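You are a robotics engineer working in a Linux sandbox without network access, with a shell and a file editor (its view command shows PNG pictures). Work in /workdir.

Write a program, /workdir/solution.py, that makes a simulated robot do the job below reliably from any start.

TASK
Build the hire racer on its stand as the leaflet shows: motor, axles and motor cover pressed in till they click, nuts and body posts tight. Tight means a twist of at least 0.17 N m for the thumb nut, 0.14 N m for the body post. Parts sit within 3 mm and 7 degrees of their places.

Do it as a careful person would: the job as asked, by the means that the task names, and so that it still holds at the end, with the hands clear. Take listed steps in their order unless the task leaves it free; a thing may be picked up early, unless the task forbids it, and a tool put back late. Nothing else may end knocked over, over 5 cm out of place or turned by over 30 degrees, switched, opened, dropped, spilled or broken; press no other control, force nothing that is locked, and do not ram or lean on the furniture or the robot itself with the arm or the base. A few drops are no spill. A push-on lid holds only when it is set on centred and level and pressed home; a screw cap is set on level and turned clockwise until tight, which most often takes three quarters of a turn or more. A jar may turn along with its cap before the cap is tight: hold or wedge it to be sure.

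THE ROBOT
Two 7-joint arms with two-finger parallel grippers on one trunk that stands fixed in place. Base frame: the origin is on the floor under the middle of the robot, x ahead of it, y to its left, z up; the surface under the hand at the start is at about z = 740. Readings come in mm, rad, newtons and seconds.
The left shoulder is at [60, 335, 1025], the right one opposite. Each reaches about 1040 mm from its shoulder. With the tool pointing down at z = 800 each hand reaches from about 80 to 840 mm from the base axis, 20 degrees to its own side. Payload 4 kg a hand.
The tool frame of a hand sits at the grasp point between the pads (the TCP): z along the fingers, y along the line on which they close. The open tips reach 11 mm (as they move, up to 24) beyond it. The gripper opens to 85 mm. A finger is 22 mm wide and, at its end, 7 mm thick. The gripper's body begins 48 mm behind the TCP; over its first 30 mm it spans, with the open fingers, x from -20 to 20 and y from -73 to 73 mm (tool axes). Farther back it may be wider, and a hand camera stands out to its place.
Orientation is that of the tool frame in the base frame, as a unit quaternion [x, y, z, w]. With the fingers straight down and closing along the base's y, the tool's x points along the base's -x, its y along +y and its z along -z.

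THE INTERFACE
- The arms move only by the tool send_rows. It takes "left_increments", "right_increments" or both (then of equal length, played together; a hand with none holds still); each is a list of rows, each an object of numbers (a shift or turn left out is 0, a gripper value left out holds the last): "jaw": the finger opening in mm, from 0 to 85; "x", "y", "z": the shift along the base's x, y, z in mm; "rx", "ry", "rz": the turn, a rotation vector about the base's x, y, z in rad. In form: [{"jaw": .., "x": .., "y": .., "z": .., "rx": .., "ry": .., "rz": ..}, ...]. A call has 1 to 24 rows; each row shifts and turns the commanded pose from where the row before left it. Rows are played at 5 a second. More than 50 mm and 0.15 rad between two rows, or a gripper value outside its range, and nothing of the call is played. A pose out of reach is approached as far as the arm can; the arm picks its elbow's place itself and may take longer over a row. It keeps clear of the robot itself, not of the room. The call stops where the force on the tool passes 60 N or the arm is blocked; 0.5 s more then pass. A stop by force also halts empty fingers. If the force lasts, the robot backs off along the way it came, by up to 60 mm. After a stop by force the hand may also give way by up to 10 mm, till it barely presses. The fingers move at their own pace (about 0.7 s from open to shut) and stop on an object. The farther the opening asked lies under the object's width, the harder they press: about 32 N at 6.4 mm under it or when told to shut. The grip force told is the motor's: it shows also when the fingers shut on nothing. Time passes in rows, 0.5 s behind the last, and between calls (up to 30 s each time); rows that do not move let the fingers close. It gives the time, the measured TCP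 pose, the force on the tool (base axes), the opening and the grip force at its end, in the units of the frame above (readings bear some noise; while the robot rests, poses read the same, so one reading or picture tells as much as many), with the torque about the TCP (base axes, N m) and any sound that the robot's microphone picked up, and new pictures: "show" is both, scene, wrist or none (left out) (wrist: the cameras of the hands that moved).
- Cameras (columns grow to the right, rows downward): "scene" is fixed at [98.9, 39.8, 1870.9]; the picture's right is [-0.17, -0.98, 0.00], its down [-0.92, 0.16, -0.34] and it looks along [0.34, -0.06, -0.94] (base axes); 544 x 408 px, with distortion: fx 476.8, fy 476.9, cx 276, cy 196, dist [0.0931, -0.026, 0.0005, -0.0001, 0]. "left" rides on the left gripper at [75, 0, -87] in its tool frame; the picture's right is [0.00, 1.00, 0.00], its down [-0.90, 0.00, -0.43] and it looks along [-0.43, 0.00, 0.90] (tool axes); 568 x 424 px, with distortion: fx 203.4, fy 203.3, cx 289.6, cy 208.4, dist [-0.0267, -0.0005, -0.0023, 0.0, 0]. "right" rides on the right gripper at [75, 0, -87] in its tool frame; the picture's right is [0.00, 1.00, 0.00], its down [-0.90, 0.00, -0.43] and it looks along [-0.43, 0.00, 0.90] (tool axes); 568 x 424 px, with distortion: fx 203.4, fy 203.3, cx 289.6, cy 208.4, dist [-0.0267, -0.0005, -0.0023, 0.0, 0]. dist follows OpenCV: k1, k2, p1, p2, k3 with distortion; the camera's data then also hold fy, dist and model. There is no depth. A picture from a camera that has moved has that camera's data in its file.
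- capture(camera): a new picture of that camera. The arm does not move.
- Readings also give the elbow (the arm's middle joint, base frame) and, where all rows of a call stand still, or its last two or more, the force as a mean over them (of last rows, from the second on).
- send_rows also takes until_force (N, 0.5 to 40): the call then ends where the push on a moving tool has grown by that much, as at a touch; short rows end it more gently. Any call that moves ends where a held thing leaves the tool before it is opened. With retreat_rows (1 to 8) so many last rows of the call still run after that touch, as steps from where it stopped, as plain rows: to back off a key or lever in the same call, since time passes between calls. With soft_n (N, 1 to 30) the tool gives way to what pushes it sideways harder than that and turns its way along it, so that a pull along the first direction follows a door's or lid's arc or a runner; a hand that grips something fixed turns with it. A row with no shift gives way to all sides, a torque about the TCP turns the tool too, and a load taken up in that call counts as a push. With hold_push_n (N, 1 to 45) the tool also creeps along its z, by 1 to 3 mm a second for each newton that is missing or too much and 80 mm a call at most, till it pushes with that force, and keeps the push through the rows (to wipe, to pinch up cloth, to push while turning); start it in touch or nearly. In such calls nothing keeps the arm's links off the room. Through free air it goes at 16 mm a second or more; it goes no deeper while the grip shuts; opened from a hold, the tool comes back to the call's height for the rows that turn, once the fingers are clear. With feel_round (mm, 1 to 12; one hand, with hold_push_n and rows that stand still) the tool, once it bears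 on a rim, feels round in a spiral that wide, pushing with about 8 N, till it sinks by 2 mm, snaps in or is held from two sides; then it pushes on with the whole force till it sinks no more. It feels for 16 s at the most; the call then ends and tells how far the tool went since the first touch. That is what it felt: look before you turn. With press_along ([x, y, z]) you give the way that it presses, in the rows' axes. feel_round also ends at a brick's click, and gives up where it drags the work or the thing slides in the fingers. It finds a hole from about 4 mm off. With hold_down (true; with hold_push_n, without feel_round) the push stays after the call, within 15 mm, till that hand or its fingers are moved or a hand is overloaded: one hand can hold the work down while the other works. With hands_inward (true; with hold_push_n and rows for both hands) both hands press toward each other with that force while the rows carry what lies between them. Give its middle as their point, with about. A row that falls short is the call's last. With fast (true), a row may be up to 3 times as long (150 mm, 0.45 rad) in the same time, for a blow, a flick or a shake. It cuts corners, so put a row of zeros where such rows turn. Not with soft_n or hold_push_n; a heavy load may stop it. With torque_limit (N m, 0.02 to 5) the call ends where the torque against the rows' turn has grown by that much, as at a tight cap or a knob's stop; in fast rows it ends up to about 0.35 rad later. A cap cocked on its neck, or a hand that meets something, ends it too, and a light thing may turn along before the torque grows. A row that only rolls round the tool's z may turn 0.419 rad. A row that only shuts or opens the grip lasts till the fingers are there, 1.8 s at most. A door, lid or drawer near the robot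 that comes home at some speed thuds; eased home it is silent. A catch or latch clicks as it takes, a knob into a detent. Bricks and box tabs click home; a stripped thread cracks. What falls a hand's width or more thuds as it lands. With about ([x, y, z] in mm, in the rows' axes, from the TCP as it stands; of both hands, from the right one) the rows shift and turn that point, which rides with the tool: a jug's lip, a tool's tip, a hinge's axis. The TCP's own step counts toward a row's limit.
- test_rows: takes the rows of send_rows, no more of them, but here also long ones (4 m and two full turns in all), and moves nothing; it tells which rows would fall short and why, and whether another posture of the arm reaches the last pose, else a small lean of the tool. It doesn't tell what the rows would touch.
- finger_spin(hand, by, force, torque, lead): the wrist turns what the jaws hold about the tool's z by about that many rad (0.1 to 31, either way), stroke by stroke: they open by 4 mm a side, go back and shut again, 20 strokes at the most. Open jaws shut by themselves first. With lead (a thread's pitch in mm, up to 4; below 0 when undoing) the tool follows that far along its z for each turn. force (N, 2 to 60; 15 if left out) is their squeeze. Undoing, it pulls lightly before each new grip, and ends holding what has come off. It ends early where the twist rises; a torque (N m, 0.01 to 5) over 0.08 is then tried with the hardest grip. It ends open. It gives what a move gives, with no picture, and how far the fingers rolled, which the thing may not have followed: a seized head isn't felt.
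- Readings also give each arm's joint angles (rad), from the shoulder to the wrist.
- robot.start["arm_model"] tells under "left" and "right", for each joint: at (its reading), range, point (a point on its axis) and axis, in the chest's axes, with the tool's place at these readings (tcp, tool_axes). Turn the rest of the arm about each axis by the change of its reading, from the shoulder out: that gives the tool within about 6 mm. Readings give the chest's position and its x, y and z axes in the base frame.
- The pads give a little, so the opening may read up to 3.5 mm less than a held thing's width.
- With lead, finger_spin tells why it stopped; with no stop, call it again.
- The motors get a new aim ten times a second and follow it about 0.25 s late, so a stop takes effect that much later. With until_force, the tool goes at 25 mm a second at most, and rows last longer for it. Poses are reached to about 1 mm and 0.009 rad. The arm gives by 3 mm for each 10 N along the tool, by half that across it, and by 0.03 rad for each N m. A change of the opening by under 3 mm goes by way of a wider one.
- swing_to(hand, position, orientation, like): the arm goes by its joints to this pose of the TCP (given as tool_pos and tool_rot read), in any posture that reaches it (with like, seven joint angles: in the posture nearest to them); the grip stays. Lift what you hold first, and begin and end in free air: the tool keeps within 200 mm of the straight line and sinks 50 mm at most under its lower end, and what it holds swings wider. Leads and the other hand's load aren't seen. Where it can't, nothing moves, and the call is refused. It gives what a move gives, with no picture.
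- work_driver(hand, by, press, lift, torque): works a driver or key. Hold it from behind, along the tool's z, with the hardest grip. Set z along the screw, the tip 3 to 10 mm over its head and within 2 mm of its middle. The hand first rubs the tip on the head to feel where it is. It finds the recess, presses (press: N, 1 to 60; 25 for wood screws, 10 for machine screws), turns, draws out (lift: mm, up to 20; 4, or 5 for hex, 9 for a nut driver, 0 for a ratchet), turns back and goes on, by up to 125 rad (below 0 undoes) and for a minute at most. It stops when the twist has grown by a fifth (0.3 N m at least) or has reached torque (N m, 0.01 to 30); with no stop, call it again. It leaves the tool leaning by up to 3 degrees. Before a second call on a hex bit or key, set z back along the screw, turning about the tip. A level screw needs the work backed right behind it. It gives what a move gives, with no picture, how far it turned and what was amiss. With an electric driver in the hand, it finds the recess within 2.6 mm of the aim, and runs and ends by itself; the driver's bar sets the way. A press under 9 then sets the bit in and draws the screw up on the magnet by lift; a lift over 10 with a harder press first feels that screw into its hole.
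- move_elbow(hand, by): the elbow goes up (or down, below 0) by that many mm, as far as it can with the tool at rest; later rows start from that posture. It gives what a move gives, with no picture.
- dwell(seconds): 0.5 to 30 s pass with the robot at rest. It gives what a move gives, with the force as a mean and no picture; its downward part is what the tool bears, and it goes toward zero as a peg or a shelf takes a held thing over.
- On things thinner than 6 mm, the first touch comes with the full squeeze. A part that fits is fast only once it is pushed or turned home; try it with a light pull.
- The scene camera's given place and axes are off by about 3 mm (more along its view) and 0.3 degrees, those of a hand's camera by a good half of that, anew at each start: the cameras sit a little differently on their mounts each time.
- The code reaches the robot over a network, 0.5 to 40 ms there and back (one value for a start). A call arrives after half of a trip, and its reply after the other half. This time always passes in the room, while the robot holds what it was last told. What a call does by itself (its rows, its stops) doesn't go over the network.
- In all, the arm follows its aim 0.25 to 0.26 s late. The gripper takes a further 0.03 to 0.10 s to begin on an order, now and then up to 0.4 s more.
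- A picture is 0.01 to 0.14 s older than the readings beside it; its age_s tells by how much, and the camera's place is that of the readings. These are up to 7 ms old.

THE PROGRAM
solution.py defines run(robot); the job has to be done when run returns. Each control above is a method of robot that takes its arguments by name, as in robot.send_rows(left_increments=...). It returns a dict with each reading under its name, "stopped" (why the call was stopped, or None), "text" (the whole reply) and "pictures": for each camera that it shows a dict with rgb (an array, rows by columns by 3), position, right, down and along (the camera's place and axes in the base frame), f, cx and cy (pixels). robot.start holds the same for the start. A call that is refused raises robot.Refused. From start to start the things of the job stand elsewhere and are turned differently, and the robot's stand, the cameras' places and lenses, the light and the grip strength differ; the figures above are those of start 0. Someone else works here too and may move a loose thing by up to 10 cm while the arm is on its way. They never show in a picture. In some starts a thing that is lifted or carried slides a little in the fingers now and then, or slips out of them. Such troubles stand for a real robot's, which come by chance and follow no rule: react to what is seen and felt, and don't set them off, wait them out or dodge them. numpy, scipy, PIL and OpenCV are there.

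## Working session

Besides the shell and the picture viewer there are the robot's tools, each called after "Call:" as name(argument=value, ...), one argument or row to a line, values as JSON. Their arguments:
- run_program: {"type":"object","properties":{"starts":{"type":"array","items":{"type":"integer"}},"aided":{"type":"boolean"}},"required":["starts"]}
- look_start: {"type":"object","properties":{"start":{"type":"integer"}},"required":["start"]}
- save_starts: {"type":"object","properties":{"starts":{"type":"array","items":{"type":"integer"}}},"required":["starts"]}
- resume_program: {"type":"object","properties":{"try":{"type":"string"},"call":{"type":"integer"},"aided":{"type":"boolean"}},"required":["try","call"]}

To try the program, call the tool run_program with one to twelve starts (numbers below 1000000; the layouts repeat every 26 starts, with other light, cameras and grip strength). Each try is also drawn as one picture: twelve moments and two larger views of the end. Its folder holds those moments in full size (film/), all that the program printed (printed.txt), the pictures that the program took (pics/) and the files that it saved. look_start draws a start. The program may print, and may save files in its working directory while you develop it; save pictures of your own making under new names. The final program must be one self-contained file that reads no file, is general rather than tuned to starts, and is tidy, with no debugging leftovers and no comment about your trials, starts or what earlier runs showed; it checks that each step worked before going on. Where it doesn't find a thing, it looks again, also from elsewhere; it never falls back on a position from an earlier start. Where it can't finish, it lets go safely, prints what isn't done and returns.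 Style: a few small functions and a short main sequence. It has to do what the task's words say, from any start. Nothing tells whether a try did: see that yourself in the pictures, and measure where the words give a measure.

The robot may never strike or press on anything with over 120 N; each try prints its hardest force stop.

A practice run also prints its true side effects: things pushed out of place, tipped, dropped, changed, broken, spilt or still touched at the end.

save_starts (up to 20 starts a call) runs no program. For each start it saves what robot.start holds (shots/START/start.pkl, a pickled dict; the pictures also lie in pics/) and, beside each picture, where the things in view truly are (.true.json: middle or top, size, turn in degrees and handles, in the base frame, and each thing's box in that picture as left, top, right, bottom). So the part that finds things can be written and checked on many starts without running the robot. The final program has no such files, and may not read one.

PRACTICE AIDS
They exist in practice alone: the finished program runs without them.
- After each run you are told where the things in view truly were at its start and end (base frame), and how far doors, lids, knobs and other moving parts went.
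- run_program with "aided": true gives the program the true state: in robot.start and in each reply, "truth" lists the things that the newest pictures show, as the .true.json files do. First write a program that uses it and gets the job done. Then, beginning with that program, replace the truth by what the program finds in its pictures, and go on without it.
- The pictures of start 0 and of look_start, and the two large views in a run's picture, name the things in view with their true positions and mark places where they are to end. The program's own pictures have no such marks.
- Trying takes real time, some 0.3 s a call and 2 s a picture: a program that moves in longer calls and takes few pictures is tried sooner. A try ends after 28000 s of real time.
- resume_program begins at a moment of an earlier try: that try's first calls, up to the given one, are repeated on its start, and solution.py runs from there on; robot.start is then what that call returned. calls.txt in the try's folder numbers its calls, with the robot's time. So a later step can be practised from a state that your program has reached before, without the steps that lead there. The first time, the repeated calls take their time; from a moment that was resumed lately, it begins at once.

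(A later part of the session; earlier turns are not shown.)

```bash
cd /workdir && cat src/30_search.py src/40_hand.py src/50_bench.py
```

```text
# ---------------------------------------------------------------- finding things

CELL = 3.0
BARE = (0.9, 0.9, 0.9)


def flattened(part, at):
    """The nearest pose in which the part lies flat on the table, or the aerial stands in its rack."""
    axis = at[:3, np.abs(at[2, :3]).argmax()]
    turn = np.cross(axis * np.sign(axis[2]), UP)
    at = pose(at[:3, 3], pose(turn=turn / np.sinc(np.arccos(min(1, abs(axis[2]))) / np.pi))[:3, :3] @ at[:3, :3])
    ground = TABLE + (PLANK if part is AERIAL and at[2, 2] > 0.9 else 0)
    return shifted(at, UP * (ground - lowest([(part.shape, at)])))


def ways_to_lie(part):
    """The right way up, on its sides, and upside down."""
    turns = [0 * EY, EY / 2] + ([] if part.period == ROUND else [EX / 2, -EX / 2, -EY / 2]) + [EY]
    return [flattened(part, pose(turn=turn * np.pi)) for turn in turns]


def refine(views, part, at, others):
    """Fit a part where it lies flat or, if that puts it against something, propped up on that."""
    def fitted(start, rise, tilt):
        turn = 0.0 if part.period == ROUND and abs(start[2, 2]) > 0.7 else 0.1
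        return fit(views, part.shape, start, (5, 5, rise, tilt, tilt, turn), others, pivot=pose(part.shape.middle, start[:3, :3].T))

    flat, share = fitted(flattened(part, at), 0, 0.03 * (part is AERIAL))
    if part not in KIT or part is AERIAL or clearance([(part.shape, flat)], others, 2) >= 2:
        return flat, share
    starts = [at] + [shifted(flat, UP * height) for height in (PLANK / 2, PLANK, DECK)]
    propped, better = max((fitted(start, 4, 0.2) for start in starts), key=lambda found: found[1])
    rise, tilt = gap(flattened(part, propped), propped)
    return (propped, better) if better > share + 0.05 and (rise[2] > 3 or np.linalg.norm(tilt) > 0.15) else (flat, share)


def stencils(shape, rest):
    """The shape from above: for each colour and height, a plus where that colour is and a minus round it."""
    half = int((np.linalg.norm(apply(rest, shape.corners)[:, :2], axis=1).max() + 12) / CELL)
    colours = np.zeros((2 * half + 1, 2 * half + 1, 3))
    slices = {}
    for solid in sorted((s.moved(rest) for s in shape.solids), key=lambda s: s.corners[:, 2].max()):
        mask = np.zeros((8 * half + 4, 8 * half + 4), np.uint8)
        outline = cv2.convexHull(np.int32(np.round((solid.corners[:, 1::-1] / CELL + half) * 4 + 1.5)))
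        mask = cv2.resize(cv2.fillConvexPoly(mask, outline, 255), colours.shape[:2], interpolation=cv2.INTER_AREA) > 140
        colours[mask] = solid.colour
        bottom, top = solid.corners[:, 2].min(), solid.corners[:, 2].max()
        for z in np.arange(top - min(6, (top - bottom) / 4), bottom, -25):
            key = tuple(solid.colour), 4 * round(z / 4)
            slices[key] = slices.get(key, False) | mask
    found = {}
    for (colour, z), mask in slices.items():
        same = (colours == colour).all(2)
        inside = np.uint8(mask & same)
        away = cv2.distanceTransform(1 - inside, cv2.DIST_L2, 3)
        ring = (away > 1.5) & (away < 3.5) & ~same
        if inside.sum() > 0.02 * colours.any(2).sum() and ring.any():
            weight = np.sqrt(inside.sum()) * (1 - likeness(tone(BARE), colour))
            found[colour, z] = weight, np.float32(inside / inside.sum() - ring / ring.sum())
    total = sum(weight for weight, _ in found.values())
    return {key: stencil * weight / total for key, (weight, stencil) in found.items()}


class Chart:
    """Pictures laid over a patch of the table. What is known already is blanked out of them."""

    def __init__(self, views, low, high):
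        self.views, self.known = views, []
        self.grid = np.stack(np.meshgrid(*(np.arange(a, b, CELL) for a, b in zip(low, high)), indexing="ij"), -1)
        self.blank = [view.covered(view.cover) for view in views]

    def explain(self, scene):
        self.known += scene
        self.blank = [blank | view.covered(scene) for view, blank in zip(self.views, self.blank)]

    def sight(self, points):
        """For each picture, the tones at these points and how well it sees them."""
        for view, blank in zip(self.views, self.blank):
            pixels = view.project(points)
            shown = view.holds(pixels)
            columns, rows = np.int32(pixels * shown[:, None] + 0.5).T
            steep = unit(view.at[:3, 3] - points)[:, 2]
            yield view.tones[rows, columns], shown * ~blank[rows, columns] * steep ** 2

    def layer(self, colour, z, unlike=False):
        """How much each cell looks like (or unlike) the colour at that height."""
        points = np.c_[self.grid.reshape(-1, 2), np.full(self.grid[..., 0].size, z)]
        total, weights = 0.0, 0.1
        for tones, weight in self.sight(points):
            total, weights = total + weight * abs(unlike - likeness(tones, colour)), weights + weight
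        return np.float32(total / weights).reshape(self.grid.shape[:2])

    def guesses(self, shape, rest, yaws, count):
        """The likeliest poses of the shape, each with its score."""
        layers = [(self.layer(*key), stencil) for key, stencil in stencils(shape, rest).items()]
        middle = (np.array(layers[0][1].shape) - 1) / 2
        peaks = []
        for yaw in yaws:
            turn = cv2.getRotationMatrix2D(tuple(middle), np.degrees(yaw), 1)
            score = sum(cv2.filter2D(layer, -1, cv2.warpAffine(stencil, turn, stencil.shape), borderType=cv2.BORDER_CONSTANT)
                        for layer, stencil in layers)
            top = (score == cv2.dilate(score, np.ones((7, 7)))) & (score > max(0.05, 0.4 * score.max()))
            peaks += [(value, *spot, yaw) for value, spot in zip(score[top], self.grid[top])]
        kept = []
        for value, x, y, yaw in sorted(peaks, reverse=True):
            if len(kept) < count and all(np.hypot(x - a, y - b) > 15 or abs(wrap(yaw - c)) > 0.6 for _, a, b, c in kept):
                kept.append((value, x, y, yaw))
        return [(value, level(x, y, 0, yaw) @ rest) for value, x, y, yaw in kept]

    def keep_to_table(self):
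        """Blank out the floor, and return the table top as a shape."""
        _, patches, sizes, _ = cv2.connectedComponentsWithStats(np.uint8(self.layer(BARE, TABLE) > 0.7))
        hull = cv2.convexHull(np.float32(self.grid[patches == 1 + sizes[1:, 4].argmax()]))
        top = Shape([prism(cv2.approxPolyDP(hull, 5, True)[:, 0], TABLE - 1, TABLE, BARE)], 100)
        self.blank_outside(top)
        return top

    def blank_outside(self, table):
        self.blank = [blank | ~view.covered([(table, np.eye(4))]) for view, blank in zip(self.views, self.blank)]

    def strangers(self):
        """Whatever else stands on the table, as blocks to keep off."""
        strange = cv2.morphologyEx(np.uint8(self.layer(BARE, TABLE, unlike=True) > 0.85), cv2.MORPH_OPEN, np.ones((9, 9)))
        count, patches = cv2.connectedComponents(strange)
        outlines = (cv2.boxPoints(cv2.minAreaRect(np.float32(self.grid[patches == k]))) for k in range(1, count))
        return [(Shape([prism(outline, TABLE, TABLE + 80, GREY)], 4.0), np.eye(4)) for outline in outlines]

    def locate(self, part, rests):
        """The part's pose, or None. Later ways of resting are tried only while none convinces."""
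        best, found, found_share = 0.0, None, 0.0
        for rest in rests:
            yaws = np.arange(0, part.period if abs(rest[2, 2]) > 0.9 else WHOLE, min(ROUND, 6 / part.shape.radius + 0.04))
            for score, at in self.guesses(part.shape, rest, yaws, 5):
                if found_share < 0.5 or score > 0.6 * best / found_share ** 2:
                    at, share = refine(self.best_views(part.shape, at), part, at, self.known)
                    if share > 0.33 and share ** 2 * score > best:
                        best, found, found_share = share ** 2 * score, at, share
            if found_share > 0.5:
                break
        return found

    def best_views(self, shape, at, count=4):
        points = apply(at, shape.points[::len(shape.points) // 60])
        worth = [weight.mean() / np.linalg.norm(view.at[:3, 3] - at[:3, 3])
                 for view, (_, weight) in zip(self.views, self.sight(points))]
        return [self.views[index] for index in np.argsort(worth)[::-1][:count] if worth[index] > 0]


def sheet_print(chart, foot, across):
    """The print on a sheet that leans back from this foot: how well the pictures agree on it, and its shade."""
    y, up = np.meshgrid(across, np.arange(15.0, 220, 6))
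    total = squares = count = 0
    for tones, weight in chart.sight(apply(foot, np.c_[up.ravel() * np.sin(LEAN), y.ravel(), up.ravel() * np.cos(LEAN)])):
        seen = np.float32(weight > 0).reshape(y.shape)
        shade = tones[:, 0].reshape(y.shape) * seen
        shade = seen * (shade - cv2.blur(shade, (7, 7)) / (cv2.blur(seen, (7, 7)) + 1e-3))
        shade /= np.sqrt(cv2.blur(shade ** 2, (7, 7)) + 0.01)
        total, squares, count = total + shade, squares + shade ** 2, count + seen
    return ((total ** 2 - squares) / np.maximum(count * (count - 1), 2)).mean(0), (total / np.maximum(count, 1)).mean(0)


def find_leaflet(chart):
    """The leaflet's pose: its plane by agreement of the pictures, its middle by the lines between its panels."""
    def trial(x, yaw):
        across = np.arange(-560.0, 561, 6)
        agreement = np.convolve(np.minimum(sheet_print(chart, level(x, 0, TABLE, yaw), across)[0], 0.35), np.ones(67), "same")
        return agreement.max(), x, yaw, across[agreement.argmax()]

    _, x, yaw, _ = max(trial(x, yaw) for x in range(500, 940, 8) for yaw in np.radians(np.arange(-12, 13, 3)))
    _, x, yaw, y = max(trial(x + dx, yaw + turn) for dx in range(-6, 7, 3) for turn in np.radians(np.arange(-2, 3)))
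    foot, across = level(x, 0, TABLE, yaw) @ pose((0, y, 0)), np.arange(-250.0, 251, 2)
    shade = sheet_print(chart, foot, across)[1]
    y = min(range(-35, 36), key=lambda y: np.interp(y + np.linspace(-202, 202, 6), across, shade).sum())
    return foot @ pose((0, y, 0))


# ---------------------------------------------------------------- the hands

DOWN = pose(turn=np.diag([-1.0, 1.0, -1.0]))
ARM, WRIST_LENGTH, WRIST_RANGE = 728.0, 309.5, 2.8
STILL = {"z": 0.0}


class Trouble(Exception):
    """A step didn't go as planned."""


class Hand:
    """One arm with its gripper and camera. hold is what it holds, sounds what was heard while it moved."""

    def __init__(self, robot, side):
        self.robot, self.side, self.mount = robot, side, MOUNT
        self.sign = 1 if side == "left" else -1
        self.shoulder = np.array([60.0, 335.0 * self.sign, 1025.0])
        self.home = self.upright((370, 480 * self.sign, 1000))
        self.hold, self.sounds = None, []
        self.read(robot.start)

    def read(self, reply):
        self.at = pose(reply[self.side + "_tool_pos"], Rotation.from_quat(reply[self.side + "_tool_rot"]).as_matrix())
        self.width = reply[self.side + "_gripper_width"]
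        self.roll = reply[self.side + "_joint angles"][6]
        self.sounds += [line for line in reply.get("text", "").splitlines() if line.startswith("heard")]
        if self.hold and self.width < self.hold.width - 3:
            raise Trouble(f"the {self.hold.thing.part.name} slipped from the fingers")
        return reply

    def send(self, rows, **options):
        """Play rows; tells why they were stopped, if they were."""
        for first in range(0, len(rows), 24):
            reply = self.read(self.robot.send_rows(**{self.side + "_increments": rows[first:first + 24]}, **options))
            if reply["stopped"]:
                return reply["stopped"]
        return None

    def jaw(self, width):
        self.send([{"jaw": float(width)}])

    def bearing(self, at):
        x, y = at[:2, 3] - self.shoulder[:2]
        return np.arctan2(y, x)

    def wrist(self, at):
        """The last joint's angle at this pose, were the elbow straight up."""
        return wrap(np.pi - self.sign * (yaw_of(at @ DOWN) - self.bearing(at)))

    def stretch(self, at):
        return np.linalg.norm(at[:3, 3] - WRIST_LENGTH * at[:3, 2] - self.shoulder)

    def strain(self, at, spare=12.0):
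        """How awkward a pose is for the arm; infinite where it can't be reached."""
        stretch, wrist = self.stretch(at), abs(self.wrist(at))
        if not 230 < stretch < ARM - spare or wrist > WRIST_RANGE + 0.05:
            return np.inf
        return max(0, stretch - 650) / 25 + 3 * max(0, wrist - 2.2)

    def within_reach(self, at):
        """The pose, drawn in level towards the shoulder as far as it takes."""
        out = at[:3, 3] - WRIST_LENGTH * at[:3, 2] - self.shoulder
        excess = np.hypot(*out[:2]) - np.sqrt(max(0, ARM ** 2 - out[2] ** 2))
        return shifted(at, -max(0, excess) * unit(out * (1, 1, 0)))

    def upright(self, position, wrist=0.0):
        """The pose with the fingers down and the wrist at this angle."""
        return level(*position, self.bearing(pose(position)) + self.sign * (np.pi - wrist)) @ DOWN

    def path(self, start, target, step=45.0):
        """Poses along the straight line, turning the way round that the wrist allows."""
        shift = target[:3, 3] - start[:3, 3]
        spin = wrap(yaw_of(target @ inverse(start)))
        if abs(spin) > 0.1:
            now = self.roll + wrap(self.wrist(start) - self.roll)
            wanted = self.bearing(target) - self.bearing(start) - self.sign * (self.wrist(target) - now)
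            spin = wanted + wrap(spin - wanted)
        lean = gap(start, spun(target, -spin))[1]
        count = int(np.ceil(max(np.linalg.norm(shift) / step, np.hypot(spin, np.linalg.norm(lean)) / 0.135, 0.5)))
        return [spun(pose(start[:3, 3] + shift * share, pose(turn=lean * share)[:3, :3] @ start[:3, :3]), spin * share)
                for share in np.linspace(0, 1, count + 1)]

    def go(self, target, step=45.0, rest=0, jaw=None, **options):
        poses = self.path(self.at, target, step)
        rows = [dict(zip(("x", "y", "z", "rx", "ry", "rz"), map(float, np.concatenate(gap(a, b))))) for a, b in zip(poses, poses[1:])]
        if jaw is not None:
            rows[0]["jaw"] = float(jaw)
        return self.send(rows + [STILL] * rest, **options)

    def settle(self, target, within=0.5):
        for _ in range(5):
            if apart(self.at, target) > within:
                self.go(target)

    def swing(self, target):
        """Go by the joints, to the posture with the elbow up."""
        like = [self.sign * self.bearing(target), 0.4, 0, 1.4, 0, 1.4, self.wrist(target)]
        self.read(self.robot.swing_to(hand=self.side, position=target[:3, 3].tolist(), like=list(map(float, like)),
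                                      orientation=Rotation.from_matrix(target[:3, :3]).as_quat().tolist()))

    def turn(self, angle, step=0.41, sink=0.0, **options):
        """Roll clockwise as seen from above."""
        count = int(np.ceil(abs(angle) / step + 1e-6))
        return self.send([{"rz": float(-angle / count), "z": float(-sink / count)}] * count, **options)

    def fingers(self, width=None):
        return [(gripper(round(self.width if width is None else width)), np.eye(4))]

    def look(self):
        self.send([STILL] * 2)
        picture = self.read(self.robot.capture(camera=self.side))["pictures"][self.side]
        turn = Rotation.from_matrix(np.array([picture[k] for k in ("right", "down", "along")]).T).as_matrix()
        tool = pose(self.at[:3, 3], turn @ MOUNT[:3, :3].T)
        return View(picture, tool, self.mount, moved(tool, self.fingers()))


# ---------------------------------------------------------------- the bench: what is where, and ways between

class Thing:
    """A loose part and where it was last seen. sure is false once it has to be sought again."""

    def __init__(self, part):
        self.part, self.at, self.sure = part, None, False


class Bench:
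    """Both hands and all that is known of the table. built lists (shape, pose in car axes)."""

    def __init__(self, robot):
        self.hands = [Hand(robot, side) for side in ("left", "right")]
        self.hand = self.hands[0]
        self.things = [Thing(part) for part in KIT]
        self.car = self.table = self.leaflet = None
        self.fixed, self.strangers, self.built = [], [], []

    def racer(self):
        return [(CHASSIS, self.car)] + moved(self.car, self.built)

    def scene(self, but=None):
        loose = [(thing.part.shape, thing.at) for thing in self.things if thing.sure and thing is not but]
        return [(LEAFLET, self.leaflet)] + self.fixed + self.strangers + self.racer() + loose

    def room(self, bodies, but=None, most=15.0):
        """The gap between these (shape, pose) and all else, the table too."""
        return clearance(bodies, self.scene(but), min(most, lowest(bodies) - TABLE + 2))

    def use(self, hand):
        """One hand works at a time; the other waits at its side."""
        if hand is not self.hand:
            self.travel(self.hand, self.hand.home)
            self.hand = hand

    def travel(self, hand, target, jaw=None):
        """Go up, across and down, by the lowest way that keeps clear of everything."""
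        self.use(hand)
        load = hand.fingers(max(hand.width, jaw or 0)) + ([(hand.hold.thing.part.shape, hand.hold.at)] if hand.hold else [])
        for index, stop in enumerate(self.route(hand, target, load)):
            if index == 1 or apart(hand.at, stop) > 3:
                stopped = hand.go(stop, jaw=jaw if index == 1 else None)
                if stopped or apart(hand.at, stop) > 20:
                    raise Trouble(f"the {hand.side} hand didn't get through: {stopped or 'out of reach'}")

    def route(self, hand, target, load):
        scene = self.scene() + [body for other in self.hands if other is not hand for body in moved(other.at, other.fingers())]
        far = np.linalg.norm((target - hand.at)[:2, 3]) > 100
        best, best_gap = None, 3.0
        for height, behind in itertools.product((75, 100, 135, 180, 290) if far else (25, 50, 75, 100, 135, 180), (np.inf, 0, -120)):
            ends = [hand.within_reach(shifted(at, UP * max(0, TABLE + height - lowest(moved(at, load))))) for at in (hand.at, target)]
            inner = [shifted(at, EX * min(0, self.leaflet[0, 3] + behind - at[0, 3])) for at in ends]
            stops = [ends[0], *inner, ends[1]]
            gap_ = 14.0
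            for at in (at for a, b in zip(stops, stops[1:]) for at in hand.path(a, b, 20)):
                gap_ = clearance(moved(at, load), scene, gap_)
                if gap_ <= best_gap:
                    break
            if gap_ > best_gap:
                best, best_gap = [stops[0]] + [b for a, b in zip(stops, stops[1:]) if apart(a, b) > 0.1] + [target], gap_
            if best_gap >= 14:
                break
        if best is None:
            raise Trouble(f"the {hand.side} hand finds no free way")
        return best

    def view_from(self, hand, at):
        """A picture from this pose, or from as much higher as it takes to keep clear."""
        while self.room(moved(hand.within_reach(at), hand.fingers())) < 15:
            at = shifted(at, UP * 15)
        self.travel(hand, hand.within_reach(at))
        return hand.look()

    def free_places(self, part, near):
        """Places on the table with room round them, the nearest first."""
        spots = np.mgrid[200:800:25, -500:501:25].reshape(2, -1).T
        inside = (spots @ self.table.normals[:-2, :2].T - self.table.offsets[:-2]).max(1) < -35 - part.shape.radius / 2
        spots = spots[inside & (spots[:, 0] < self.leaflet[0, 3] - 100)]
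        for spot in sorted(spots, key=lambda spot: sum(np.linalg.norm(spot - at[:2, 3]) ** 2 for at in near)):
            yield shifted(ways_to_lie(part)[0], (*spot, 0))


def survey(bench, wrist):
    """Picture the whole table from above with both hands."""
    views = []
    for hand in bench.hands:
        for x, y in ((400, 420), (400, 150), (650, 150), (650, 420)):
            hand.go(hand.upright((x, y * hand.sign, 1040), wrist))
            views.append(hand.look())
        hand.go(hand.home)
    return Chart(views, (150, -750), (1000, 750))


def take_stock(bench, wrist):
    """Find all loose parts and, the first time, the stand, the rack and the leaflet."""
    chart = survey(bench, wrist)
    if bench.car is None:
        bench.leaflet = find_leaflet(chart)
    bench.table = chart.keep_to_table()
    chart.explain([(LEAFLET, bench.leaflet)])
    if bench.car is None:
        car, rack = (chart.locate(part, ways_to_lie(part)[:1]) for part in (JIG, RACK))
        if car is None or rack is None:
            raise Trouble("the stand or the rack wasn't found")
        bench.car, bench.fixed = car, [(STAND, car), (RACK.shape, rack)]
    chart.known += bench.fixed
    chart.explain(bench.racer())
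    for thing in bench.things:
        at = chart.locate(thing.part, ways_to_lie(thing.part))
        thing.sure = at is not None
        if thing.sure:
            thing.at = at
            chart.explain([(thing.part.shape, at)])
    chart.explain(bench.fixed)
    bench.strangers = chart.strangers()


def calibrate(bench, hand):
    """Find how the camera sits on the hand, and the chassis with it, from four sides."""
    along = np.sign((hand.shoulder - bench.car[:3, 3]) @ bench.car[:3, 0])
    views = [bench.view_from(hand, hand.upright(apply(bench.car, (along * x, 0, 125)), wrist) @ pose((-35, 0, 0)))
             for x, wrist in ((110, 2.3), (20, 0.8), (100, -0.8), (20, -2.3))]
    for reaches in ((5, 3, 2, 1.5), (1.5, 1.5)):
        car, share = fit(views, CHASSIS, bench.car, (5, 5, 0, 0, 0, 0.05), bench.fixed + moved(bench.car, bench.built), reaches,
                         mount_slack=(2, 2, 2, 0.005, 0.005, 0.005))
        if share < 0.3:
            raise Trouble("the chassis doesn't show as expected")
        bench.car, hand.mount = car, inverse(views[0].tool) @ views[0].at


def seek(bench, thing):
    """Look for a part round where it was, and then over the whole table."""
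    thing.sure = False
    if thing.at is not None:
        hand = min(bench.hands, key=lambda hand: hand.stretch(hand.upright(thing.at[:3, 3])) - 100 * (hand is bench.hand))
        bench.travel(hand, hand.at, jaw=85)
        views = [bench.view_from(hand, hand.upright((*thing.at[:2, 3], TABLE + 170), wrist)) for wrist in (-2, 0, 2)]
        rests = ways_to_lie(thing.part)
        for hidden in (bench.racer(), []):
            chart = Chart(views, thing.at[:2, 3] - 260, thing.at[:2, 3] + 260)
            chart.blank_outside(bench.table)
            chart.known += bench.fixed + ([] if hidden else bench.racer())
            chart.explain([(LEAFLET, bench.leaflet)] + hidden + [(t.part.shape, t.at) for t in bench.things if t.sure])
            at = chart.locate(thing.part, rests if hidden else [shifted(rest, UP * z) for z in (DECK + 4, 60) for rest in rests])
            if at is not None:
                thing.at, thing.sure = at, True
                return
    for wrist in (0.0, 2.7):
        if not thing.sure:
            bench.travel(bench.hand, bench.hand.home, jaw=85)
            take_stock(bench, wrist)
    if not thing.sure:
        raise Trouble(f"the {thing.part.name} wasn't found")
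```

```bash
cd /workdir && cat src/60_grasp.py src/70_build.py src/90_main.py
```

```text
# ---------------------------------------------------------------- picking up and putting down

Grasp = namedtuple("Grasp", "hand thing tool grip width opening end")
LEANS = np.radians([0, 12, -12, 22, -22, 32, -32, 45, -45, 60, -60, 75, -75, 90, -90, 120, -120])


class Hold:
    """A thing in the fingers: their opening, its pose in the tool frame, and its outline as the camera saw it."""

    def __init__(self, thing, width, at, seen):
        self.thing, self.width, self.at, self.seen = thing, width, at, seen


def pinched(tool, at, grip, width):
    """Where a part at that pose lies in the tool frame once the fingers have centred it and set it square."""
    shift, turn = gap(np.eye(4), inverse(tool @ pad(width)) @ at @ grip)
    return pad(width) @ pose(shift * (1, 0, 1), turn * (0, 1, 0)) @ inverse(grip)


def opening_at(bench, tool, width, thing):
    """The opening that leaves the fingers most room at this pose, and that room."""
    best = (width + 6, -np.inf)
    for margin in (8, 5.5, 3.5):
        if best[1] < margin - 1:
            room = bench.room(moved(tool, [(gripper(round(width + 2 * margin)), np.eye(4))]), thing, margin - 1)
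            best = max(best, (width + 2 * margin, room), key=lambda option: option[1])
    return best


def pinches(thing, leaning):
    """Every way to take the thing: a first cost, the tool's pose, the pads' pose on the part and the width."""
    part = thing.part
    yaws = np.arange(0, WHOLE, ROUND if part.period == ROUND else HALF)
    for (rank, (closing, width, point)), yaw in itertools.product(enumerate(part.pinches), yaws):
        for lean, roll in itertools.product(LEANS, (0, 0.15, -0.15, 0.27, -0.27)) if leaning else [(0, 0)]:
            grip = level(*point, closing + yaw) @ DOWN @ pose(turn=EY * lean)
            tool = thing.at @ grip @ pose(turn=EX * roll) @ inverse(pad(width))
            if tool[2, 2] < -0.45 and abs(tool[2, 1]) < 0.45 and not (roll and part.period == ROUND):
                sunk = TABLE + 2 - lowest(moved(tool, [(gripper(round(width)), np.eye(4))]))
                if sunk < 5:
                    cost = 1.5 * rank + 6 * np.arccos(min(1, -tool[2, 2])) + 20 * abs(roll)
                    yield cost, shifted(tool, UP * max(0, sunk)), grip, width


def end_cost(bench, hand, thing, held, width, end):
    """The cost of leaving a held thing at that pose."""
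    tool = end @ inverse(held)
    strain = hand.strain(tool) + (np.inf if tool[2, 2] > -0.45 else 0)
    if np.isinf(strain):
        return strain
    room = opening_at(bench, tool, width, thing)[1]
    return np.inf if room < -0.5 else strain + max(0, 3 - room)


def plan_grasp(bench, thing, ends, leaning=False):
    """The easiest grasp from which the same hand can leave the thing at one of these poses, or None."""
    options = [(cost + hand.strain(tool) + 2 * (hand is not bench.hand), hand, tool, grip, width)
               for cost, tool, grip, width in pinches(thing, leaning) for hand in bench.hands]
    best, best_cost = None, np.inf
    for cost, hand, tool, grip, width in sorted(options, key=lambda option: option[0]):
        if cost >= best_cost:
            break
        held = pinched(tool, thing.at, grip, width)
        reached = sorted((end for end in ends if np.isfinite(hand.strain(end @ inverse(held)))),
                         key=lambda end: abs(hand.wrist(end @ inverse(held)) - hand.wrist(tool)))
        if not reached:
            continue
        opening, room = opening_at(bench, tool, width, thing)
        fingers = hand.fingers(opening)
        if room < 1 or any(bench.room(moved(tool @ pose((0, 0, -back)), fingers), thing, 1) < 1 for back in (15, 30, 50)) \
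                or clearance(moved(tool, fingers), [(thing.part.shape, thing.at)], 0.5) < 0:
            continue
        cost += 1.5 * max(0, 5 - room)
        for end in reached[:6]:
            total = cost + end_cost(bench, hand, thing, held, width, end) if cost < best_cost else np.inf
            if total < best_cost - 0.5:
                best, best_cost = Grasp(hand, thing, tool, grip, width, opening, end), total
    return best


def plan_direct(bench, thing, seat):
    """A grasp that takes the thing straight to its seat: only from lying true, and with the hand upright."""
    seats = [spun(bench.car @ pose(seat), turn) for turn in np.arange(0, WHOLE, thing.part.period)]
    if thing.part is AERIAL:
        return plan_grasp(bench, thing, seats) or plan_grasp(bench, thing, seats, leaning=True)
    if thing.at[2, 2] > 0.9 and apart(flattened(thing.part, thing.at), thing.at) < 1:
        return plan_grasp(bench, thing, seats)
    return None


def good_places(bench, thing, seat):
    """Lists of poses, each at one free place, from which the thing can go straight to its seat."""
    was, target = thing.at, bench.car @ pose(seat)
    for place in bench.free_places(thing.part, [was, target]):
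        poses = []
        for at in (spun(place, yaw_of(bench.car) + turn) for turn in np.arange(0, WHOLE, HALF / 4)):
            if clearance([(thing.part.shape, at)], bench.scene(thing), 32) >= 32:
                thing.at = at
                poses += [at] if (poses and thing.part.period == ROUND) or plan_direct(bench, thing, seat) else []
                thing.at = was
        if poses:
            yield poses


def plan_aside(bench, thing, seat):
    """A grasp, with the hand leaning if need be, that takes the thing to a better place."""
    for poses in itertools.islice(good_places(bench, thing, seat), 0, 30, 3):
        grasp = plan_grasp(bench, thing, poses, leaning=True)
        if grasp:
            return grasp
    raise Trouble(f"there is no way to take the {thing.part.name}")


def close_views(bench, hand, tool, count, jaw=None):
    """Pictures of what the fingers would hold at this pose."""
    offsets = [(-60, 20, -65), (-10, -20, -70), (-60, -20, -65), (-10, 20, -70), (25, 0, -80), (-30, 0, -120), (0, 0, -100), (0, 0, -150)]
    poses = [at for at in (tool @ pose(offset) for offset in offsets)
             if hand.stretch(at) < ARM + 3 and bench.room(moved(at, hand.fingers(jaw))) >= 12]
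    views = []
    for at in poses[:count]:
        bench.travel(hand, at, jaw if not views else None)
        views.append(hand.look())
    return views


def confirm(bench, grasp):
    """Look at the thing from close by, and seek it if it has gone. True if it was about where expected."""
    thing, was = grasp.thing, grasp.thing.at
    views, others = close_views(bench, grasp.hand, grasp.tool, 2, grasp.opening), bench.scene(thing)
    found = [refine(views, thing.part, spun(was, turn), others) for turn in np.arange(0, thing.part.period, HALF / 2)]
    thing.at, share = max(found, key=lambda option: option[1] + 0.03 * (option is found[0]))
    if share < 0.42:
        thing.at = was
        seek(bench, thing)
    return share >= 0.42 and np.linalg.norm(gap(was, thing.at)[0]) < 15


def way_in(bench, tool, bodies, thing):
    """The nearest pose back along the fingers where these bodies on the tool stand free."""
    poses = [tool @ pose((0, 0, -back)) for back in (30, 45, 60, 75, 90)]
    return next((at for at in poses if bench.room(moved(at, bodies), thing, 8) >= 8), poses[-1])


def reach_in(bench, hand, tool, opening, thing=None):
    """Bring the open fingers gently down round something."""
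    above = way_in(bench, tool, hand.fingers(opening), thing)
    bench.travel(hand, above, opening)
    hand.settle(above, 0.8)
    hand.go(tool, 5, until_force=5)
    if apart(hand.at, tool) > 4:
        hand.go(above, 10)
        raise Trouble("the fingers met something on their way down")
    hand.settle(tool, 0.8)


def way_out(bench, hand):
    """The level shift that frees a held part from under the chassis or from beside something else."""
    thing = hand.hold.thing
    bodies, scene = moved(hand.at, [(thing.part.shape, hand.hold.at)]), bench.scene(thing)

    def room(shift, heights):
        return min(clearance(moved(pose(shift + UP * height), bodies), scene, 3) for height in heights)

    ways = [np.array((np.cos(angle), np.sin(angle), 0)) for angle in np.arange(0, WHOLE, HALF / 6)]
    shifts = [np.zeros(3)] + [way * length for length in (4, 8, 14, 22, 32) for way in ways]
    tight = min(2, room(shifts[0], [3]) - 0.5)
    return next((shift for shift in shifts if room(shift, range(12, 60, 6)) >= 2.5 and room(shift / 2, [3]) >= tight
                 and room(shift, [3]) >= tight and bench.room(moved(shifted(hand.at, shift + 3 * UP), hand.fingers()), thing) > 0.5), shifts[0])


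def pick_up(bench, grasp):
    hand, thing = grasp.hand, grasp.thing
    reach_in(bench, hand, grasp.tool, grasp.opening, thing)
    hand.jaw(0)
    if abs(hand.width - grasp.width) > 3.5:
        thing.sure = False
        raise Trouble(f"the fingers missed the {thing.part.name}")
    view = hand.look()
    held = pinched(view.tool, thing.at, grasp.grip, grasp.width)
    hand.hold = Hold(thing, hand.width, held, as_seen(view, thing.part.shape, view.tool @ held, bench.scene(thing)))
    thing.sure = False
    shift = way_out(bench, hand)
    if shift.any():
        hand.go(shifted(hand.at, 3 * UP), 3)
        hand.go(shifted(hand.at, shift), 5, until_force=6)
    if hand.go(hand.within_reach(shifted(hand.at, 30 * UP)), 5, until_force=10):
        raise Trouble(f"the {thing.part.name} caught on something")


def follow_slide(hold, view, others):
    """Compare the held part with its picture at the grip, and take up any slide or tipping between the pads."""
    at, pivot = view.tool @ hold.at, inverse(hold.at) @ pad(hold.width)

    def trial(slide, tip):
        start = at @ pivot @ pose(UP * slide, EY * tip) @ inverse(pivot)
        found, share = fit([view], hold.seen, start, (1.5, 0.3, 4, 0.005, 0.08, 0.005), others, (4, 2, 1.5), pivot)
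        shift, turn = gap(np.eye(4), inverse(at @ pivot) @ found @ pivot)
        return share - 0.02 * np.linalg.norm((shift[0], shift[2] / (3 if shift[2] > 0 else 1), turn[1] * 20)), found

    still = fit([view], hold.seen, at, (0.1, 0.3, 0.1, 0.003, 0.001, 0.003), others, (1.5,), pivot)[1]
    if still < 0.7:
        share, found = max((trial(*start) for start in itertools.product((0, 4, 8), (0, 0.1, -0.1, 0.22, -0.22))), key=lambda t: t[0])
        if max(share, still) < 0.3:
            raise Trouble(f"the {hold.thing.part.name} has shifted in the fingers")
        if share > still + 0.1:
            hold.at = inverse(view.tool) @ found


def let_go(bench, hand):
    """Open the fingers as far as there is room, and draw them back."""
    hold, hand.hold = hand.hold, None
    hand.jaw(min(85, opening_at(bench, hand.at, hand.width, hold and hold.thing)[0]))
    hand.go(hand.within_reach(hand.at @ pose((0, 0, -50))), 15)


def put_down(bench, hand, place):
    hold, thing = hand.hold, hand.hold.thing
    bench.travel(hand, shifted(place, 30 * UP) @ inverse(hold.at))
    try:
        follow_slide(hold, hand.look(), bench.scene())
    except Trouble:
        hand.hold = hold if hand.width > 1 else None
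    tool = place @ inverse(hold.at)
    hand.go(shifted(tool, 15 * UP))
    hand.go(shifted(tool, -5 * UP), 2, until_force=4)
    thing.at = flattened(thing.part, hand.at @ hold.at)
    let_go(bench, hand)
    thing.sure = True


def fetch(bench, part, seat):
    """Get such a part into a hand that can take it to the seat, by way of a better place if need be."""
    for _ in range(10):
        things = [thing for thing in bench.things if thing.part is part]
        thing = min(things, key=lambda thing: (not thing.sure, not (thing.sure and plan_direct(bench, thing, seat))))
        if not thing.sure:
            seek(bench, thing)
        elif confirm(bench, plan_direct(bench, thing, seat) or plan_aside(bench, thing, seat)):
            direct = plan_direct(bench, thing, seat)
            grasp = direct or plan_aside(bench, thing, seat)
            pick_up(bench, grasp)
            if direct:
                return grasp.hand, pose(seat, UP * (yaw_of(grasp.end) - yaw_of(bench.car)))
            put_down(bench, grasp.hand, grasp.end)
    raise Trouble(f"the {part.name} couldn't be fetched")


# ---------------------------------------------------------------- building

PROBES = ((0, 0), (1.2, 0), (-1.2, 0), (0, 1.2), (0, -1.2), (2.4, 0), (-2.4, 0))
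STROKE = 2 * WRIST_RANGE


def follow_car(bench, view, others):
    """The chassis has a little play on its stand: take up where it is now."""
    car, share = fit([view], CHASSIS, bench.car, (1, 1, 0, 0, 0, 0.01), others, (2.5, 1.5))
    if share > 0.3:
        bench.car = car


def height_over(bench, hand, seat):
    return (inverse(bench.car @ seat) @ hand.at @ hand.hold.at)[2, 3]


def offer(bench, hand, seat):
    """Lower the held part till it touches, time after time with a slightly different aim; yields the free fall left."""
    hold, shape = hand.hold, hand.hold.thing.part.shape
    entry = next((height for height in range(50, 0, -1)
                  if clearance([(shape, bench.car @ shifted(seat, UP * height))], bench.racer(), 3) < 3), 0)

    def aim(height, probe=(0, 0)):
        return bench.car @ shifted(seat, UP * height) @ inverse(hold.at) @ pose((*probe, 0))

    for probe in PROBES:
        bench.travel(hand, aim(entry + 18))
        view = hand.look()
        follow_slide(hold, view, bench.scene())
        follow_car(bench, view, [(shape, view.tool @ hold.at)] + [body for body in bench.scene() if body[0] is not CHASSIS])
        if opening_at(bench, aim(0), hold.width, None)[1] < -1:
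            break
        hand.go(aim(entry + 1, probe), 10)
        hand.settle(aim(entry + 1, probe), 0.35)
        hand.go(shifted(hand.at, -UP * (entry + 4)), 1.5, until_force=3)
        yield entry - height_over(bench, hand, seat)
        hand.go(shifted(hand.at, UP * (entry + 5 - height_over(bench, hand, seat))), 4)
    raise Trouble(f"the {hold.thing.part.name} won't go in")


def push(hand, force):
    hand.send([STILL] * 6, hold_push_n=force, press_along=[0, 0, -1])


def check_seated(bench, hand, part, tool, seat, slack):
    """Look at a part that was let go at its seat: how far it is off, in car axes, or None if it isn't there."""
    views = close_views(bench, hand, tool, 1)
    others = [body for body in bench.scene() if body[0] is not part.shape]
    at, share = fit(views, part.shape, bench.car @ seat, slack, others, (4, 2, 1.5))
    return gap(seat, inverse(bench.car) @ at) if share > 0.25 else None


def record(bench, thing, seat):
    bench.things.remove(thing)
    bench.built.append((thing.part.shape, seat))


def press_in(bench, part, place):
    """Set a part into its place and press it home; those that click must be heard to."""
    hand, seat = fetch(bench, part, place)
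    thing, hand.sounds = hand.hold.thing, []
    for sunk in offer(bench, hand, seat):
        clicked = False
        for force in (20, 35) if part.clicks else (8,):
            if not clicked and (sunk > 7 or height_over(bench, hand, seat) < 3.5):
                push(hand, force)
            clicked = any("snap" in sound or "click" in sound for sound in hand.sounds)
        if clicked if part.clicks else height_over(bench, hand, seat) < 2:
            break
    tool = hand.at
    thing.at = bench.car @ seat
    let_go(bench, hand)
    thing.sure = True
    off = check_seated(bench, hand, part, tool, seat, (1.5, 1.5, 1.5, 0.03, 0.03, 0.03))
    if not part.clicks and (off is None or np.linalg.norm(off[0]) > 4 or np.linalg.norm(off[1]) > 0.15):
        thing.sure = False
        raise Trouble(f"the {part.name} doesn't sit right")
    record(bench, thing, seat)


def wound_back(bench, hand, part, place):
    """The hand round a nut or post at its place, with the wrist ready for a whole stroke."""
    _, width, point = part.pinches[0]
    return hand.upright(apply(bench.car, place) + UP * (point[2] + 1 + pad(width)[2, 3]), -hand.sign * WRIST_RANGE)


def run_down(bench, hand, part, place, strokes):
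    """Turn with a light grip, stroke by stroke, till it is snug."""
    width, start = part.pinches[0][1], wound_back(bench, hand, part, place)
    for _ in range(strokes):
        hand.jaw(width + 9)
        hand.turn(-WRIST_RANGE - hand.sign * (hand.roll + wrap(hand.wrist(hand.at) - hand.roll)))
        hand.settle(start, 0.8)
        hand.jaw(width - 2)
        if hand.turn(STROKE, sink=0.7, torque_limit=0.08):
            break


def start_thread(bench, part, place, strokes):
    """Set a nut or post on its stud, turn it under a light push till the thread takes, and run it some way down."""
    hand, seat = fetch(bench, part, place)
    thing = hand.hold.thing
    seat = pose(place, UP * (yaw_of(wound_back(bench, hand, part, place) @ hand.hold.at) - yaw_of(bench.car)))
    for _ in offer(bench, hand, seat):
        hand.turn(2, 0.14, hold_push_n=4)
        hand.turn(STROKE - 2, 0.3, hold_push_n=4, torque_limit=0.1)
        if height_over(bench, hand, seat) < 6.5:
            break
    hand.hold = None
    run_down(bench, hand, part, place, strokes)
    let_go(bench, hand)
    record(bench, thing, pose(place))


def tighten(bench, part, place, torque):
    """Run a nut or post home and turn it till the twist has risen to the torque."""
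    hand = min(bench.hands, key=lambda hand: hand.strain(wound_back(bench, hand, part, place)) + (hand is not bench.hand))
    start = wound_back(bench, hand, part, place)
    reach_in(bench, hand, start, part.pinches[0][1] + 12)
    run_down(bench, hand, part, place, 3)
    for _ in range(4):
        hand.settle(pose(start[:3, 3], hand.upright(start[:3, 3], hand.wrist(hand.at))[:3, :3]), 1)
        reply = hand.read(hand.robot.finger_spin(hand=hand.side, by=4, force=15, torque=torque, lead=0.8))
        if "rose to the torque" in reply["text"]:
            break
    else:
        raise Trouble(f"the {part.name} won't tighten")
    tool = hand.at
    let_go(bench, hand)
    off = check_seated(bench, hand, part, tool, pose(place), (0.3, 0.3, 4, 0, 0, 0))
    if off is None or off[0][2] > 2.5:
        raise Trouble(f"the {part.name} isn't down")


def recover(bench, place):
    """Empty the working hand after a trouble: what it still holds goes back on the table."""
    hand = bench.hand
    hold, hand.hold = hand.hold, None
    if hold and hand.width > 1.5:
        hand.hold, hold.width = hold, hand.width
        for poses in good_places(bench, hold.thing, place):
            at = min(poses, key=lambda at: end_cost(bench, hand, hold.thing, hold.at, hold.width, at))
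            if np.isfinite(end_cost(bench, hand, hold.thing, hold.at, hold.width, at)):
                return put_down(bench, hand, at)
    if hold:
        hold.thing.at = hand.at @ hold.at
    let_go(bench, hand)


# ---------------------------------------------------------------- the job

NEAR_NUT, FAR_NUT, NEAR_POST, FAR_POST = (-50, 59.5, 62), (-50, -59.5, 62), (148, 30, 53), (148, -30, 53)
NUT_TORQUE, POST_TORQUE = 0.22, 0.19

# The leaflet's steps. One nut alone would tip the brace, so both are run most of the way down before either is tightened.
STEPS = [
    (press_in, BATTERY, (-50, 0, DECK)),
    (press_in, MOTOR, (-110, 0, 52)),
    (press_in, REAR_AXLE, (-147, 0, 54)),
    (press_in, COVER, (-127, 0, 71.5)),
    (press_in, RECEIVER, (16, -31, DECK)),
    (press_in, CONTROLLER, (16, 29, DECK)),
    (press_in, TRANSPONDER, (62, 43, DECK)),
    (press_in, SERVO, (72, 0, DECK)),
    (press_in, BRACE, (-50, 0, 58)),
    (start_thread, NUT, NEAR_NUT, 3),
    (start_thread, NUT, FAR_NUT, 3),
    (tighten, NUT, FAR_NUT, NUT_TORQUE),
    (tighten, NUT, NEAR_NUT, NUT_TORQUE),
    (tighten, NUT, FAR_NUT, NUT_TORQUE),
    (press_in, FRONT_AXLE, (108, 0, 52)),
    (press_in, BUMPER, (148, 0, DECK)),
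    (start_thread, POST, NEAR_POST, 2),
    (tighten, POST, NEAR_POST, POST_TORQUE),
    (start_thread, POST, FAR_POST, 2),
    (tighten, POST, FAR_POST, POST_TORQUE),
    (press_in, AERIAL, (60, -43, DECK)),
]


def get_ready(bench):
    for hand in bench.hands:
        hand.swing(hand.upright((400, 420 * hand.sign, 1040), 2.7))
    for wrist in (2.7, 0.0, -2.7):
        try:
            take_stock(bench, wrist)
            break
        except Trouble as trouble:
            print(f"{trouble}; looking again")
    else:
        raise Trouble("the stand wasn't found")
    for hand in bench.hands[::-1]:
        calibrate(bench, hand)


def persist(bench, action, part, place, *more):
    """Do one step, starting it afresh after each trouble."""
    for _ in range(6):
        try:
            if bench.hand.hold:
                recover(bench, place)
            return action(bench, part, place, *more)
        except Trouble as trouble:
            print(f"{trouble}; trying again")
            if not bench.hand.hold:
                recover(bench, place)
    raise Trouble(f"the {part.name} can't be fitted")


def run(robot):
    bench, todo = Bench(robot), list(STEPS)
    try:
        get_ready(bench)
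        while todo:
            persist(bench, *todo[0])
            todo.pop(0)
        print("the racer is built")
    except (Trouble, robot.Refused) as trouble:
        print(f"{trouble}; not done: {', '.join(dict.fromkeys(step[1].name for step in todo))}")
    try:
        if bench.hand.hold:
            recover(bench, todo[0][2])
        if bench.car is not None:
            bench.travel(bench.hand, bench.hand.home)
    except (Trouble, robot.Refused) as trouble:
        print(f"the hand couldn't be cleared: {trouble}")
```

```bash
cd /workdir && cat src/dbg.py dev.py truth.py t.py; ls runs v | head -100; cat mont.py | head -40
```

```text
# ---- development only
import pickle, time
SHOTS = []
SKIP = ("_tool_pos", "_tool_rot", "_contact_force", "_moment", "_gripper_", "_joint angles", "_elbow", "chest ", "t: ", "joints allow", "_mean force")
def note(hand, tag=""):
    r = hand.reply; s = hand.side
    extra = " | ".join(l for l in r["text"].split("\n") if not any(k in l[:24] for k in SKIP))
    extra = extra.split("; the commanded pose now")[0]
    log(f"{tag} t={r.get('t')} {s[0]} p={r[s+'_tool_pos']} F={r[s+'_contact_force']} M={r[s+'_moment']} w={hand.width} g={r[s+'_gripper_force']} q7={hand.roll} {extra}".replace(", ", " "))
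_look = Hand.look
def _look2(self):
    v = _look(self)
    SHOTS.append(dict(rgb=v.rgb.astype(np.uint8), at=v.at.copy(), tool=v.tool, lens=v.lens, dist=v.dist, width=self.width, side=self.side, t=self.reply.get("t"), tag=TAG[0]))
    return v
TAG = [""]
Hand.look = _look2
def dump(**more):
    pickle.dump(dict(shots=SHOTS, **more), open("shots.pkl", "wb"))
LOG = open("log.txt", "w")
def log(*a):
    import builtins
    builtins.print(*a, file=LOG, flush=True)
import glob,sys,pickle,time,types,os
for f in sorted(glob.glob('/workdir/src/[0-9]*.py')): exec(compile(open(f).read(),f,'exec'))
from mont import montage,save,bright
def overlay(view,scene,zoom=4,box=None,pad=12,others=[]):
    P=[]
    for k,(sh,at) in enumerate(scene):
        o=scene[:k]+scene[k+1:]+others
        i,px,n,st=visible_edges(view,sh,at,o); P.append(px)
    P=np.vstack(P)
    if box is None:
        if not len(P): return np.zeros((10,10,3),np.uint8)
        box=(*np.maximum(P.min(0)-pad,0).astype(int),*(P.max(0)+pad).astype(int))
    im=view.rgb[box[1]:box[3],box[0]:box[2]].astype(np.uint8)
    if zoom>20: zoom=zoom/max(im.shape[:2])
    im=bright(cv2.resize(im,None,fx=zoom,fy=zoom,interpolation=cv2.INTER_CUBIC))
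    for q in (P-box[:2]+.5)*zoom-.5: cv2.circle(im,tuple(np.round(q*16).astype(int).tolist()),12,(0,255,0),-1,cv2.LINE_AA,4)
    return im
def mk(s,d=None):
    L=s['lens']; rgb=s['rgb'] if 'rgb' in s else cv2.imread(f"{d}/pics/{s['call']:03d}_{s['side']}.png")[...,::-1]
    v=View(dict(rgb=rgb,f=L[0,0],fy=L[1,1],cx=L[0,2],cy=L[1,2],dist=s['dist']),s['tool'],inverse(s['tool'])@s['at'],[(gripper(round(s['width'])),s['tool'])])
    v.side=s['side']; v.t=s['t']; v.tag=s['tag']; v.width=s['width']; v.s=s; return v
def loadrun(d,pick=None):
    D=pickle.load(open(d+'/shots.pkl','rb'))
    return [mk(s,d) for k,s in enumerate(D['shots']) if pick is None or k in pick],D
class Fake:
    Refused=KeyError
    def __init__(self,s): self.start=pickle.load(open(f'/workdir/shots/{s}/start.pkl','rb'))
def fmt(a): return np.round(np.r_[a[:3, 3], np.degrees(Rotation.from_matrix(a[:3, :3]).as_rotvec())], 1).tolist()
PARTS={p.name:p for p in KIT}; SHAPES={p.name:p.shape for p in KIT}
np.set_printoptions(precision=2,suppress=True,linewidth=160)
import json,glob,numpy as np
def things(s):
    out=[]
    for f in sorted(glob.glob(f'/workdir/shots/{s}/pics/*.true.json')):
        for t in json.load(open(f))['things']:
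            if not any(t['name']==o['name'] and np.allclose(t['centre'],o['centre'],atol=2) for o in out): out.append(t)
    return out
TRUE = {"battery": ("short battery", 0), "servo": ("steering servo", 180), "speed controller": ("speed controller", 0), "receiver": ("radio receiver", 0),
        "transponder": ("lap transponder", 0), "battery brace": ("battery brace", 90), "bumper": ("foam bumper", -90), "aerial": ("aerial tube", 0),
        "motor": ("electric motor", 180), "rear axle": ("rear axle", 180), "front axle": ("front axle", 0), "motor cover": ("motor cover", 0),
        "thumb nut": ("thumb nut", 0), "body post": ("body post", 0)}
REST_ = {"motor": 17.8, "rear axle": 27.6, "front axle": 25.6}
def true_poses(g, things, name):
    out = []
    for t in things:
        if t["name"] == TRUE[name][0]:
            z = 740 + REST_[name] if name in REST_ else t['foot_top_z'][0]
            at = g['level'](*t["centre"][:2], z, np.radians(t["yaw"] + TRUE[name][1]))
            m = g['SHAPES'][name].middle
            out.append(at @ g['pose']((-m[0], -m[1], 0)))
    return out
import dev
from dev import *
from truth import *
for s in map(int,sys.argv[1:]):
    V,D=loadrun(f'runs/009_start{s}'); T=things(s); t0=time.time()
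    b=Bench(Fake(s)); dev.survey=lambda bench,w: Chart(V,(150,-750),(1000,750))
    take_stock(b,0); line=[]
    for t in b.things:
        tp=true_poses(globals(),T,t.part.name)
        if not t.sure: line.append(t.part.name+' MISSING'); continue
        e=min((t.at[:3,3]-p[:3,3] for p in tp),key=np.linalg.norm); ey=np.degrees(wrap(yaw_of(t.at)-yaw_of(tp[0]),t.part.period)) if t.part.period>1 else 0
        if np.linalg.norm(e)>5 or abs(ey)>6 or t.at[2,2]<.995: line.append(f"{t.part.name} {e.round()} {ey:.0f} tilt {np.degrees(np.arccos(min(1,t.at[2,2]))):.0f}")
    print(s,round(time.time()-t0),fmt(b.fixed[1][1]),[(x.middle[:2].round().tolist()) for x,_ in b.strangers],line,flush=True)
    pickle.dump(dict(car=b.car,leaflet=b.leaflet,rack=b.fixed[1][1],table=b.table.solids[0].low,strangers=[x.solids[0].low for x,_ in b.strangers]),open(f'v/bench{s}.pkl','wb'))
runs:
002_start1
004_start0
005_start0
006_start0
007_start0
008_start0
009_start0
009_start1
009_start10
009_start11
009_start2
009_start3
009_start4
009_start5
009_start6
009_start7
009_start8
009_start9
010_start0
010_start26
010_start52
011_start0
012_start0
013_start0
014_start0

v:
a.png
b.png
bench0.pkl
bench1.pkl
bench10.pkl
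bench11.pkl
bench2.pkl
bench3.pkl
bench4.pkl
bench5.pkl
bench6.pkl
bench7.pkl
bench8.pkl
bench9.pkl
c.png
l1.png
l2.png
l3.png
m1.png
m2.png
m3.png
import sys, pickle, numpy as np, cv2
def montage(ims, cols):
    h=max(i.shape[0] for i in ims); w=max(i.shape[1] for i in ims)
    rows=(len(ims)+cols-1)//cols
    M=np.zeros((rows*h,cols*w,3),np.uint8)
    for k,i in enumerate(ims):
        r,c=divmod(k,cols); M[r*h:r*h+i.shape[0],c*w:c*w+i.shape[1]]=i
    return M
def save(fn,rgb): cv2.imwrite(fn,np.ascontiguousarray(rgb[...,::-1]))
def load(s): return pickle.load(open(f'/workdir/shots/{s}/start.pkl','rb'))
def K(p): return np.array([[p['f'],0,p['cx']],[0,p.get('fy',p['f']),p['cy']],[0,0,1.]])
def Rc(p): return np.array([p['right'],p['down'],p['along']],float)
def ray(p,uv):
    n=cv2.undistortPoints(np.array(uv,float).reshape(-1,1,2),K(p),np.array(p['dist'],float)).reshape(-1,2)
    return np.c_[n,np.ones(len(n))]@Rc(p)
def onz(p,uv,z):
    r=ray(p,uv); o=np.array(p['position']); return o+r*((z-o[2])/r[:,2])[:,None]
def proj(p,X):
    c=(np.array(X,float).reshape(-1,3)-p['position'])@Rc(p).T
    x,y=c[:,0]/c[:,2],c[:,1]/c[:,2]; k1,k2,p1,p2,k3=p['dist']; r2=x*x+y*y
    d=1+k1*r2+k2*r2*r2+k3*r2**3
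    return np.c_[p['f']*(x*d+2*p1*x*y+p2*(r2+2*x*x))+p['cx'],p['fy']*(y*d+p1*(r2+2*y*y)+2*p2*x*y)+p['cy']]
def tri(ps,uvs):
    A=np.zeros((3,3));b=np.zeros(3)
    for p,uv in zip(ps,uvs):
        r=ray(p,uv)[0]; r/=np.linalg.norm(r); M=np.eye(3)-np.outer(r,r); A+=M; b+=M@np.array(p['position'])
    return np.linalg.solve(A,b)
def ortho(p,x0,x1,y0,y1,z,res):
    # picture right = -y, picture up = +x
    Y,X=np.meshgrid(np.arange(y1,y0,-res),np.arange(x1,x0,-res))
    q=proj(p,np.c_[X.ravel(),Y.ravel(),np.full(X.size,z)]).reshape(*X.shape,2).astype(np.float32)
    return cv2.remap(p['rgb'],q[...,0],q[...,1],cv2.INTER_CUBIC)
def bright(im,g=.7): return (255*(im/255.)**g).astype(np.uint8)
CAM=np.array([75,0,-87.]); CR=np.array([[0,1,0],[-.9026,0,-.4305],[-.4305,0,.9026]]).T
def fixed(p,dz=-0.,dc=0.):
    q=dict(p); t,R=p['tool']; q['position']=t+Rc(p).T@CR.T@CAM+dz*np.array(p['along']); q['cx']=p['cx']+dc; q['cy']=p['cy']+dc; return q
def plane(p,O,a,b,a0,a1,b0,b1,res,grid=10):
    """view on the plane O+u*a+v*b; u right, v up; with ticks"""
    U,V=np.meshgrid(np.arange(a0,a1,res),np.arange(b1,b0,-res))
    q=proj(p,np.array(O)+U.reshape(-1,1)*np.array(a)+V.reshape(-1,1)*np.array(b)).reshape(*U.shape,2).astype(np.float32)
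```

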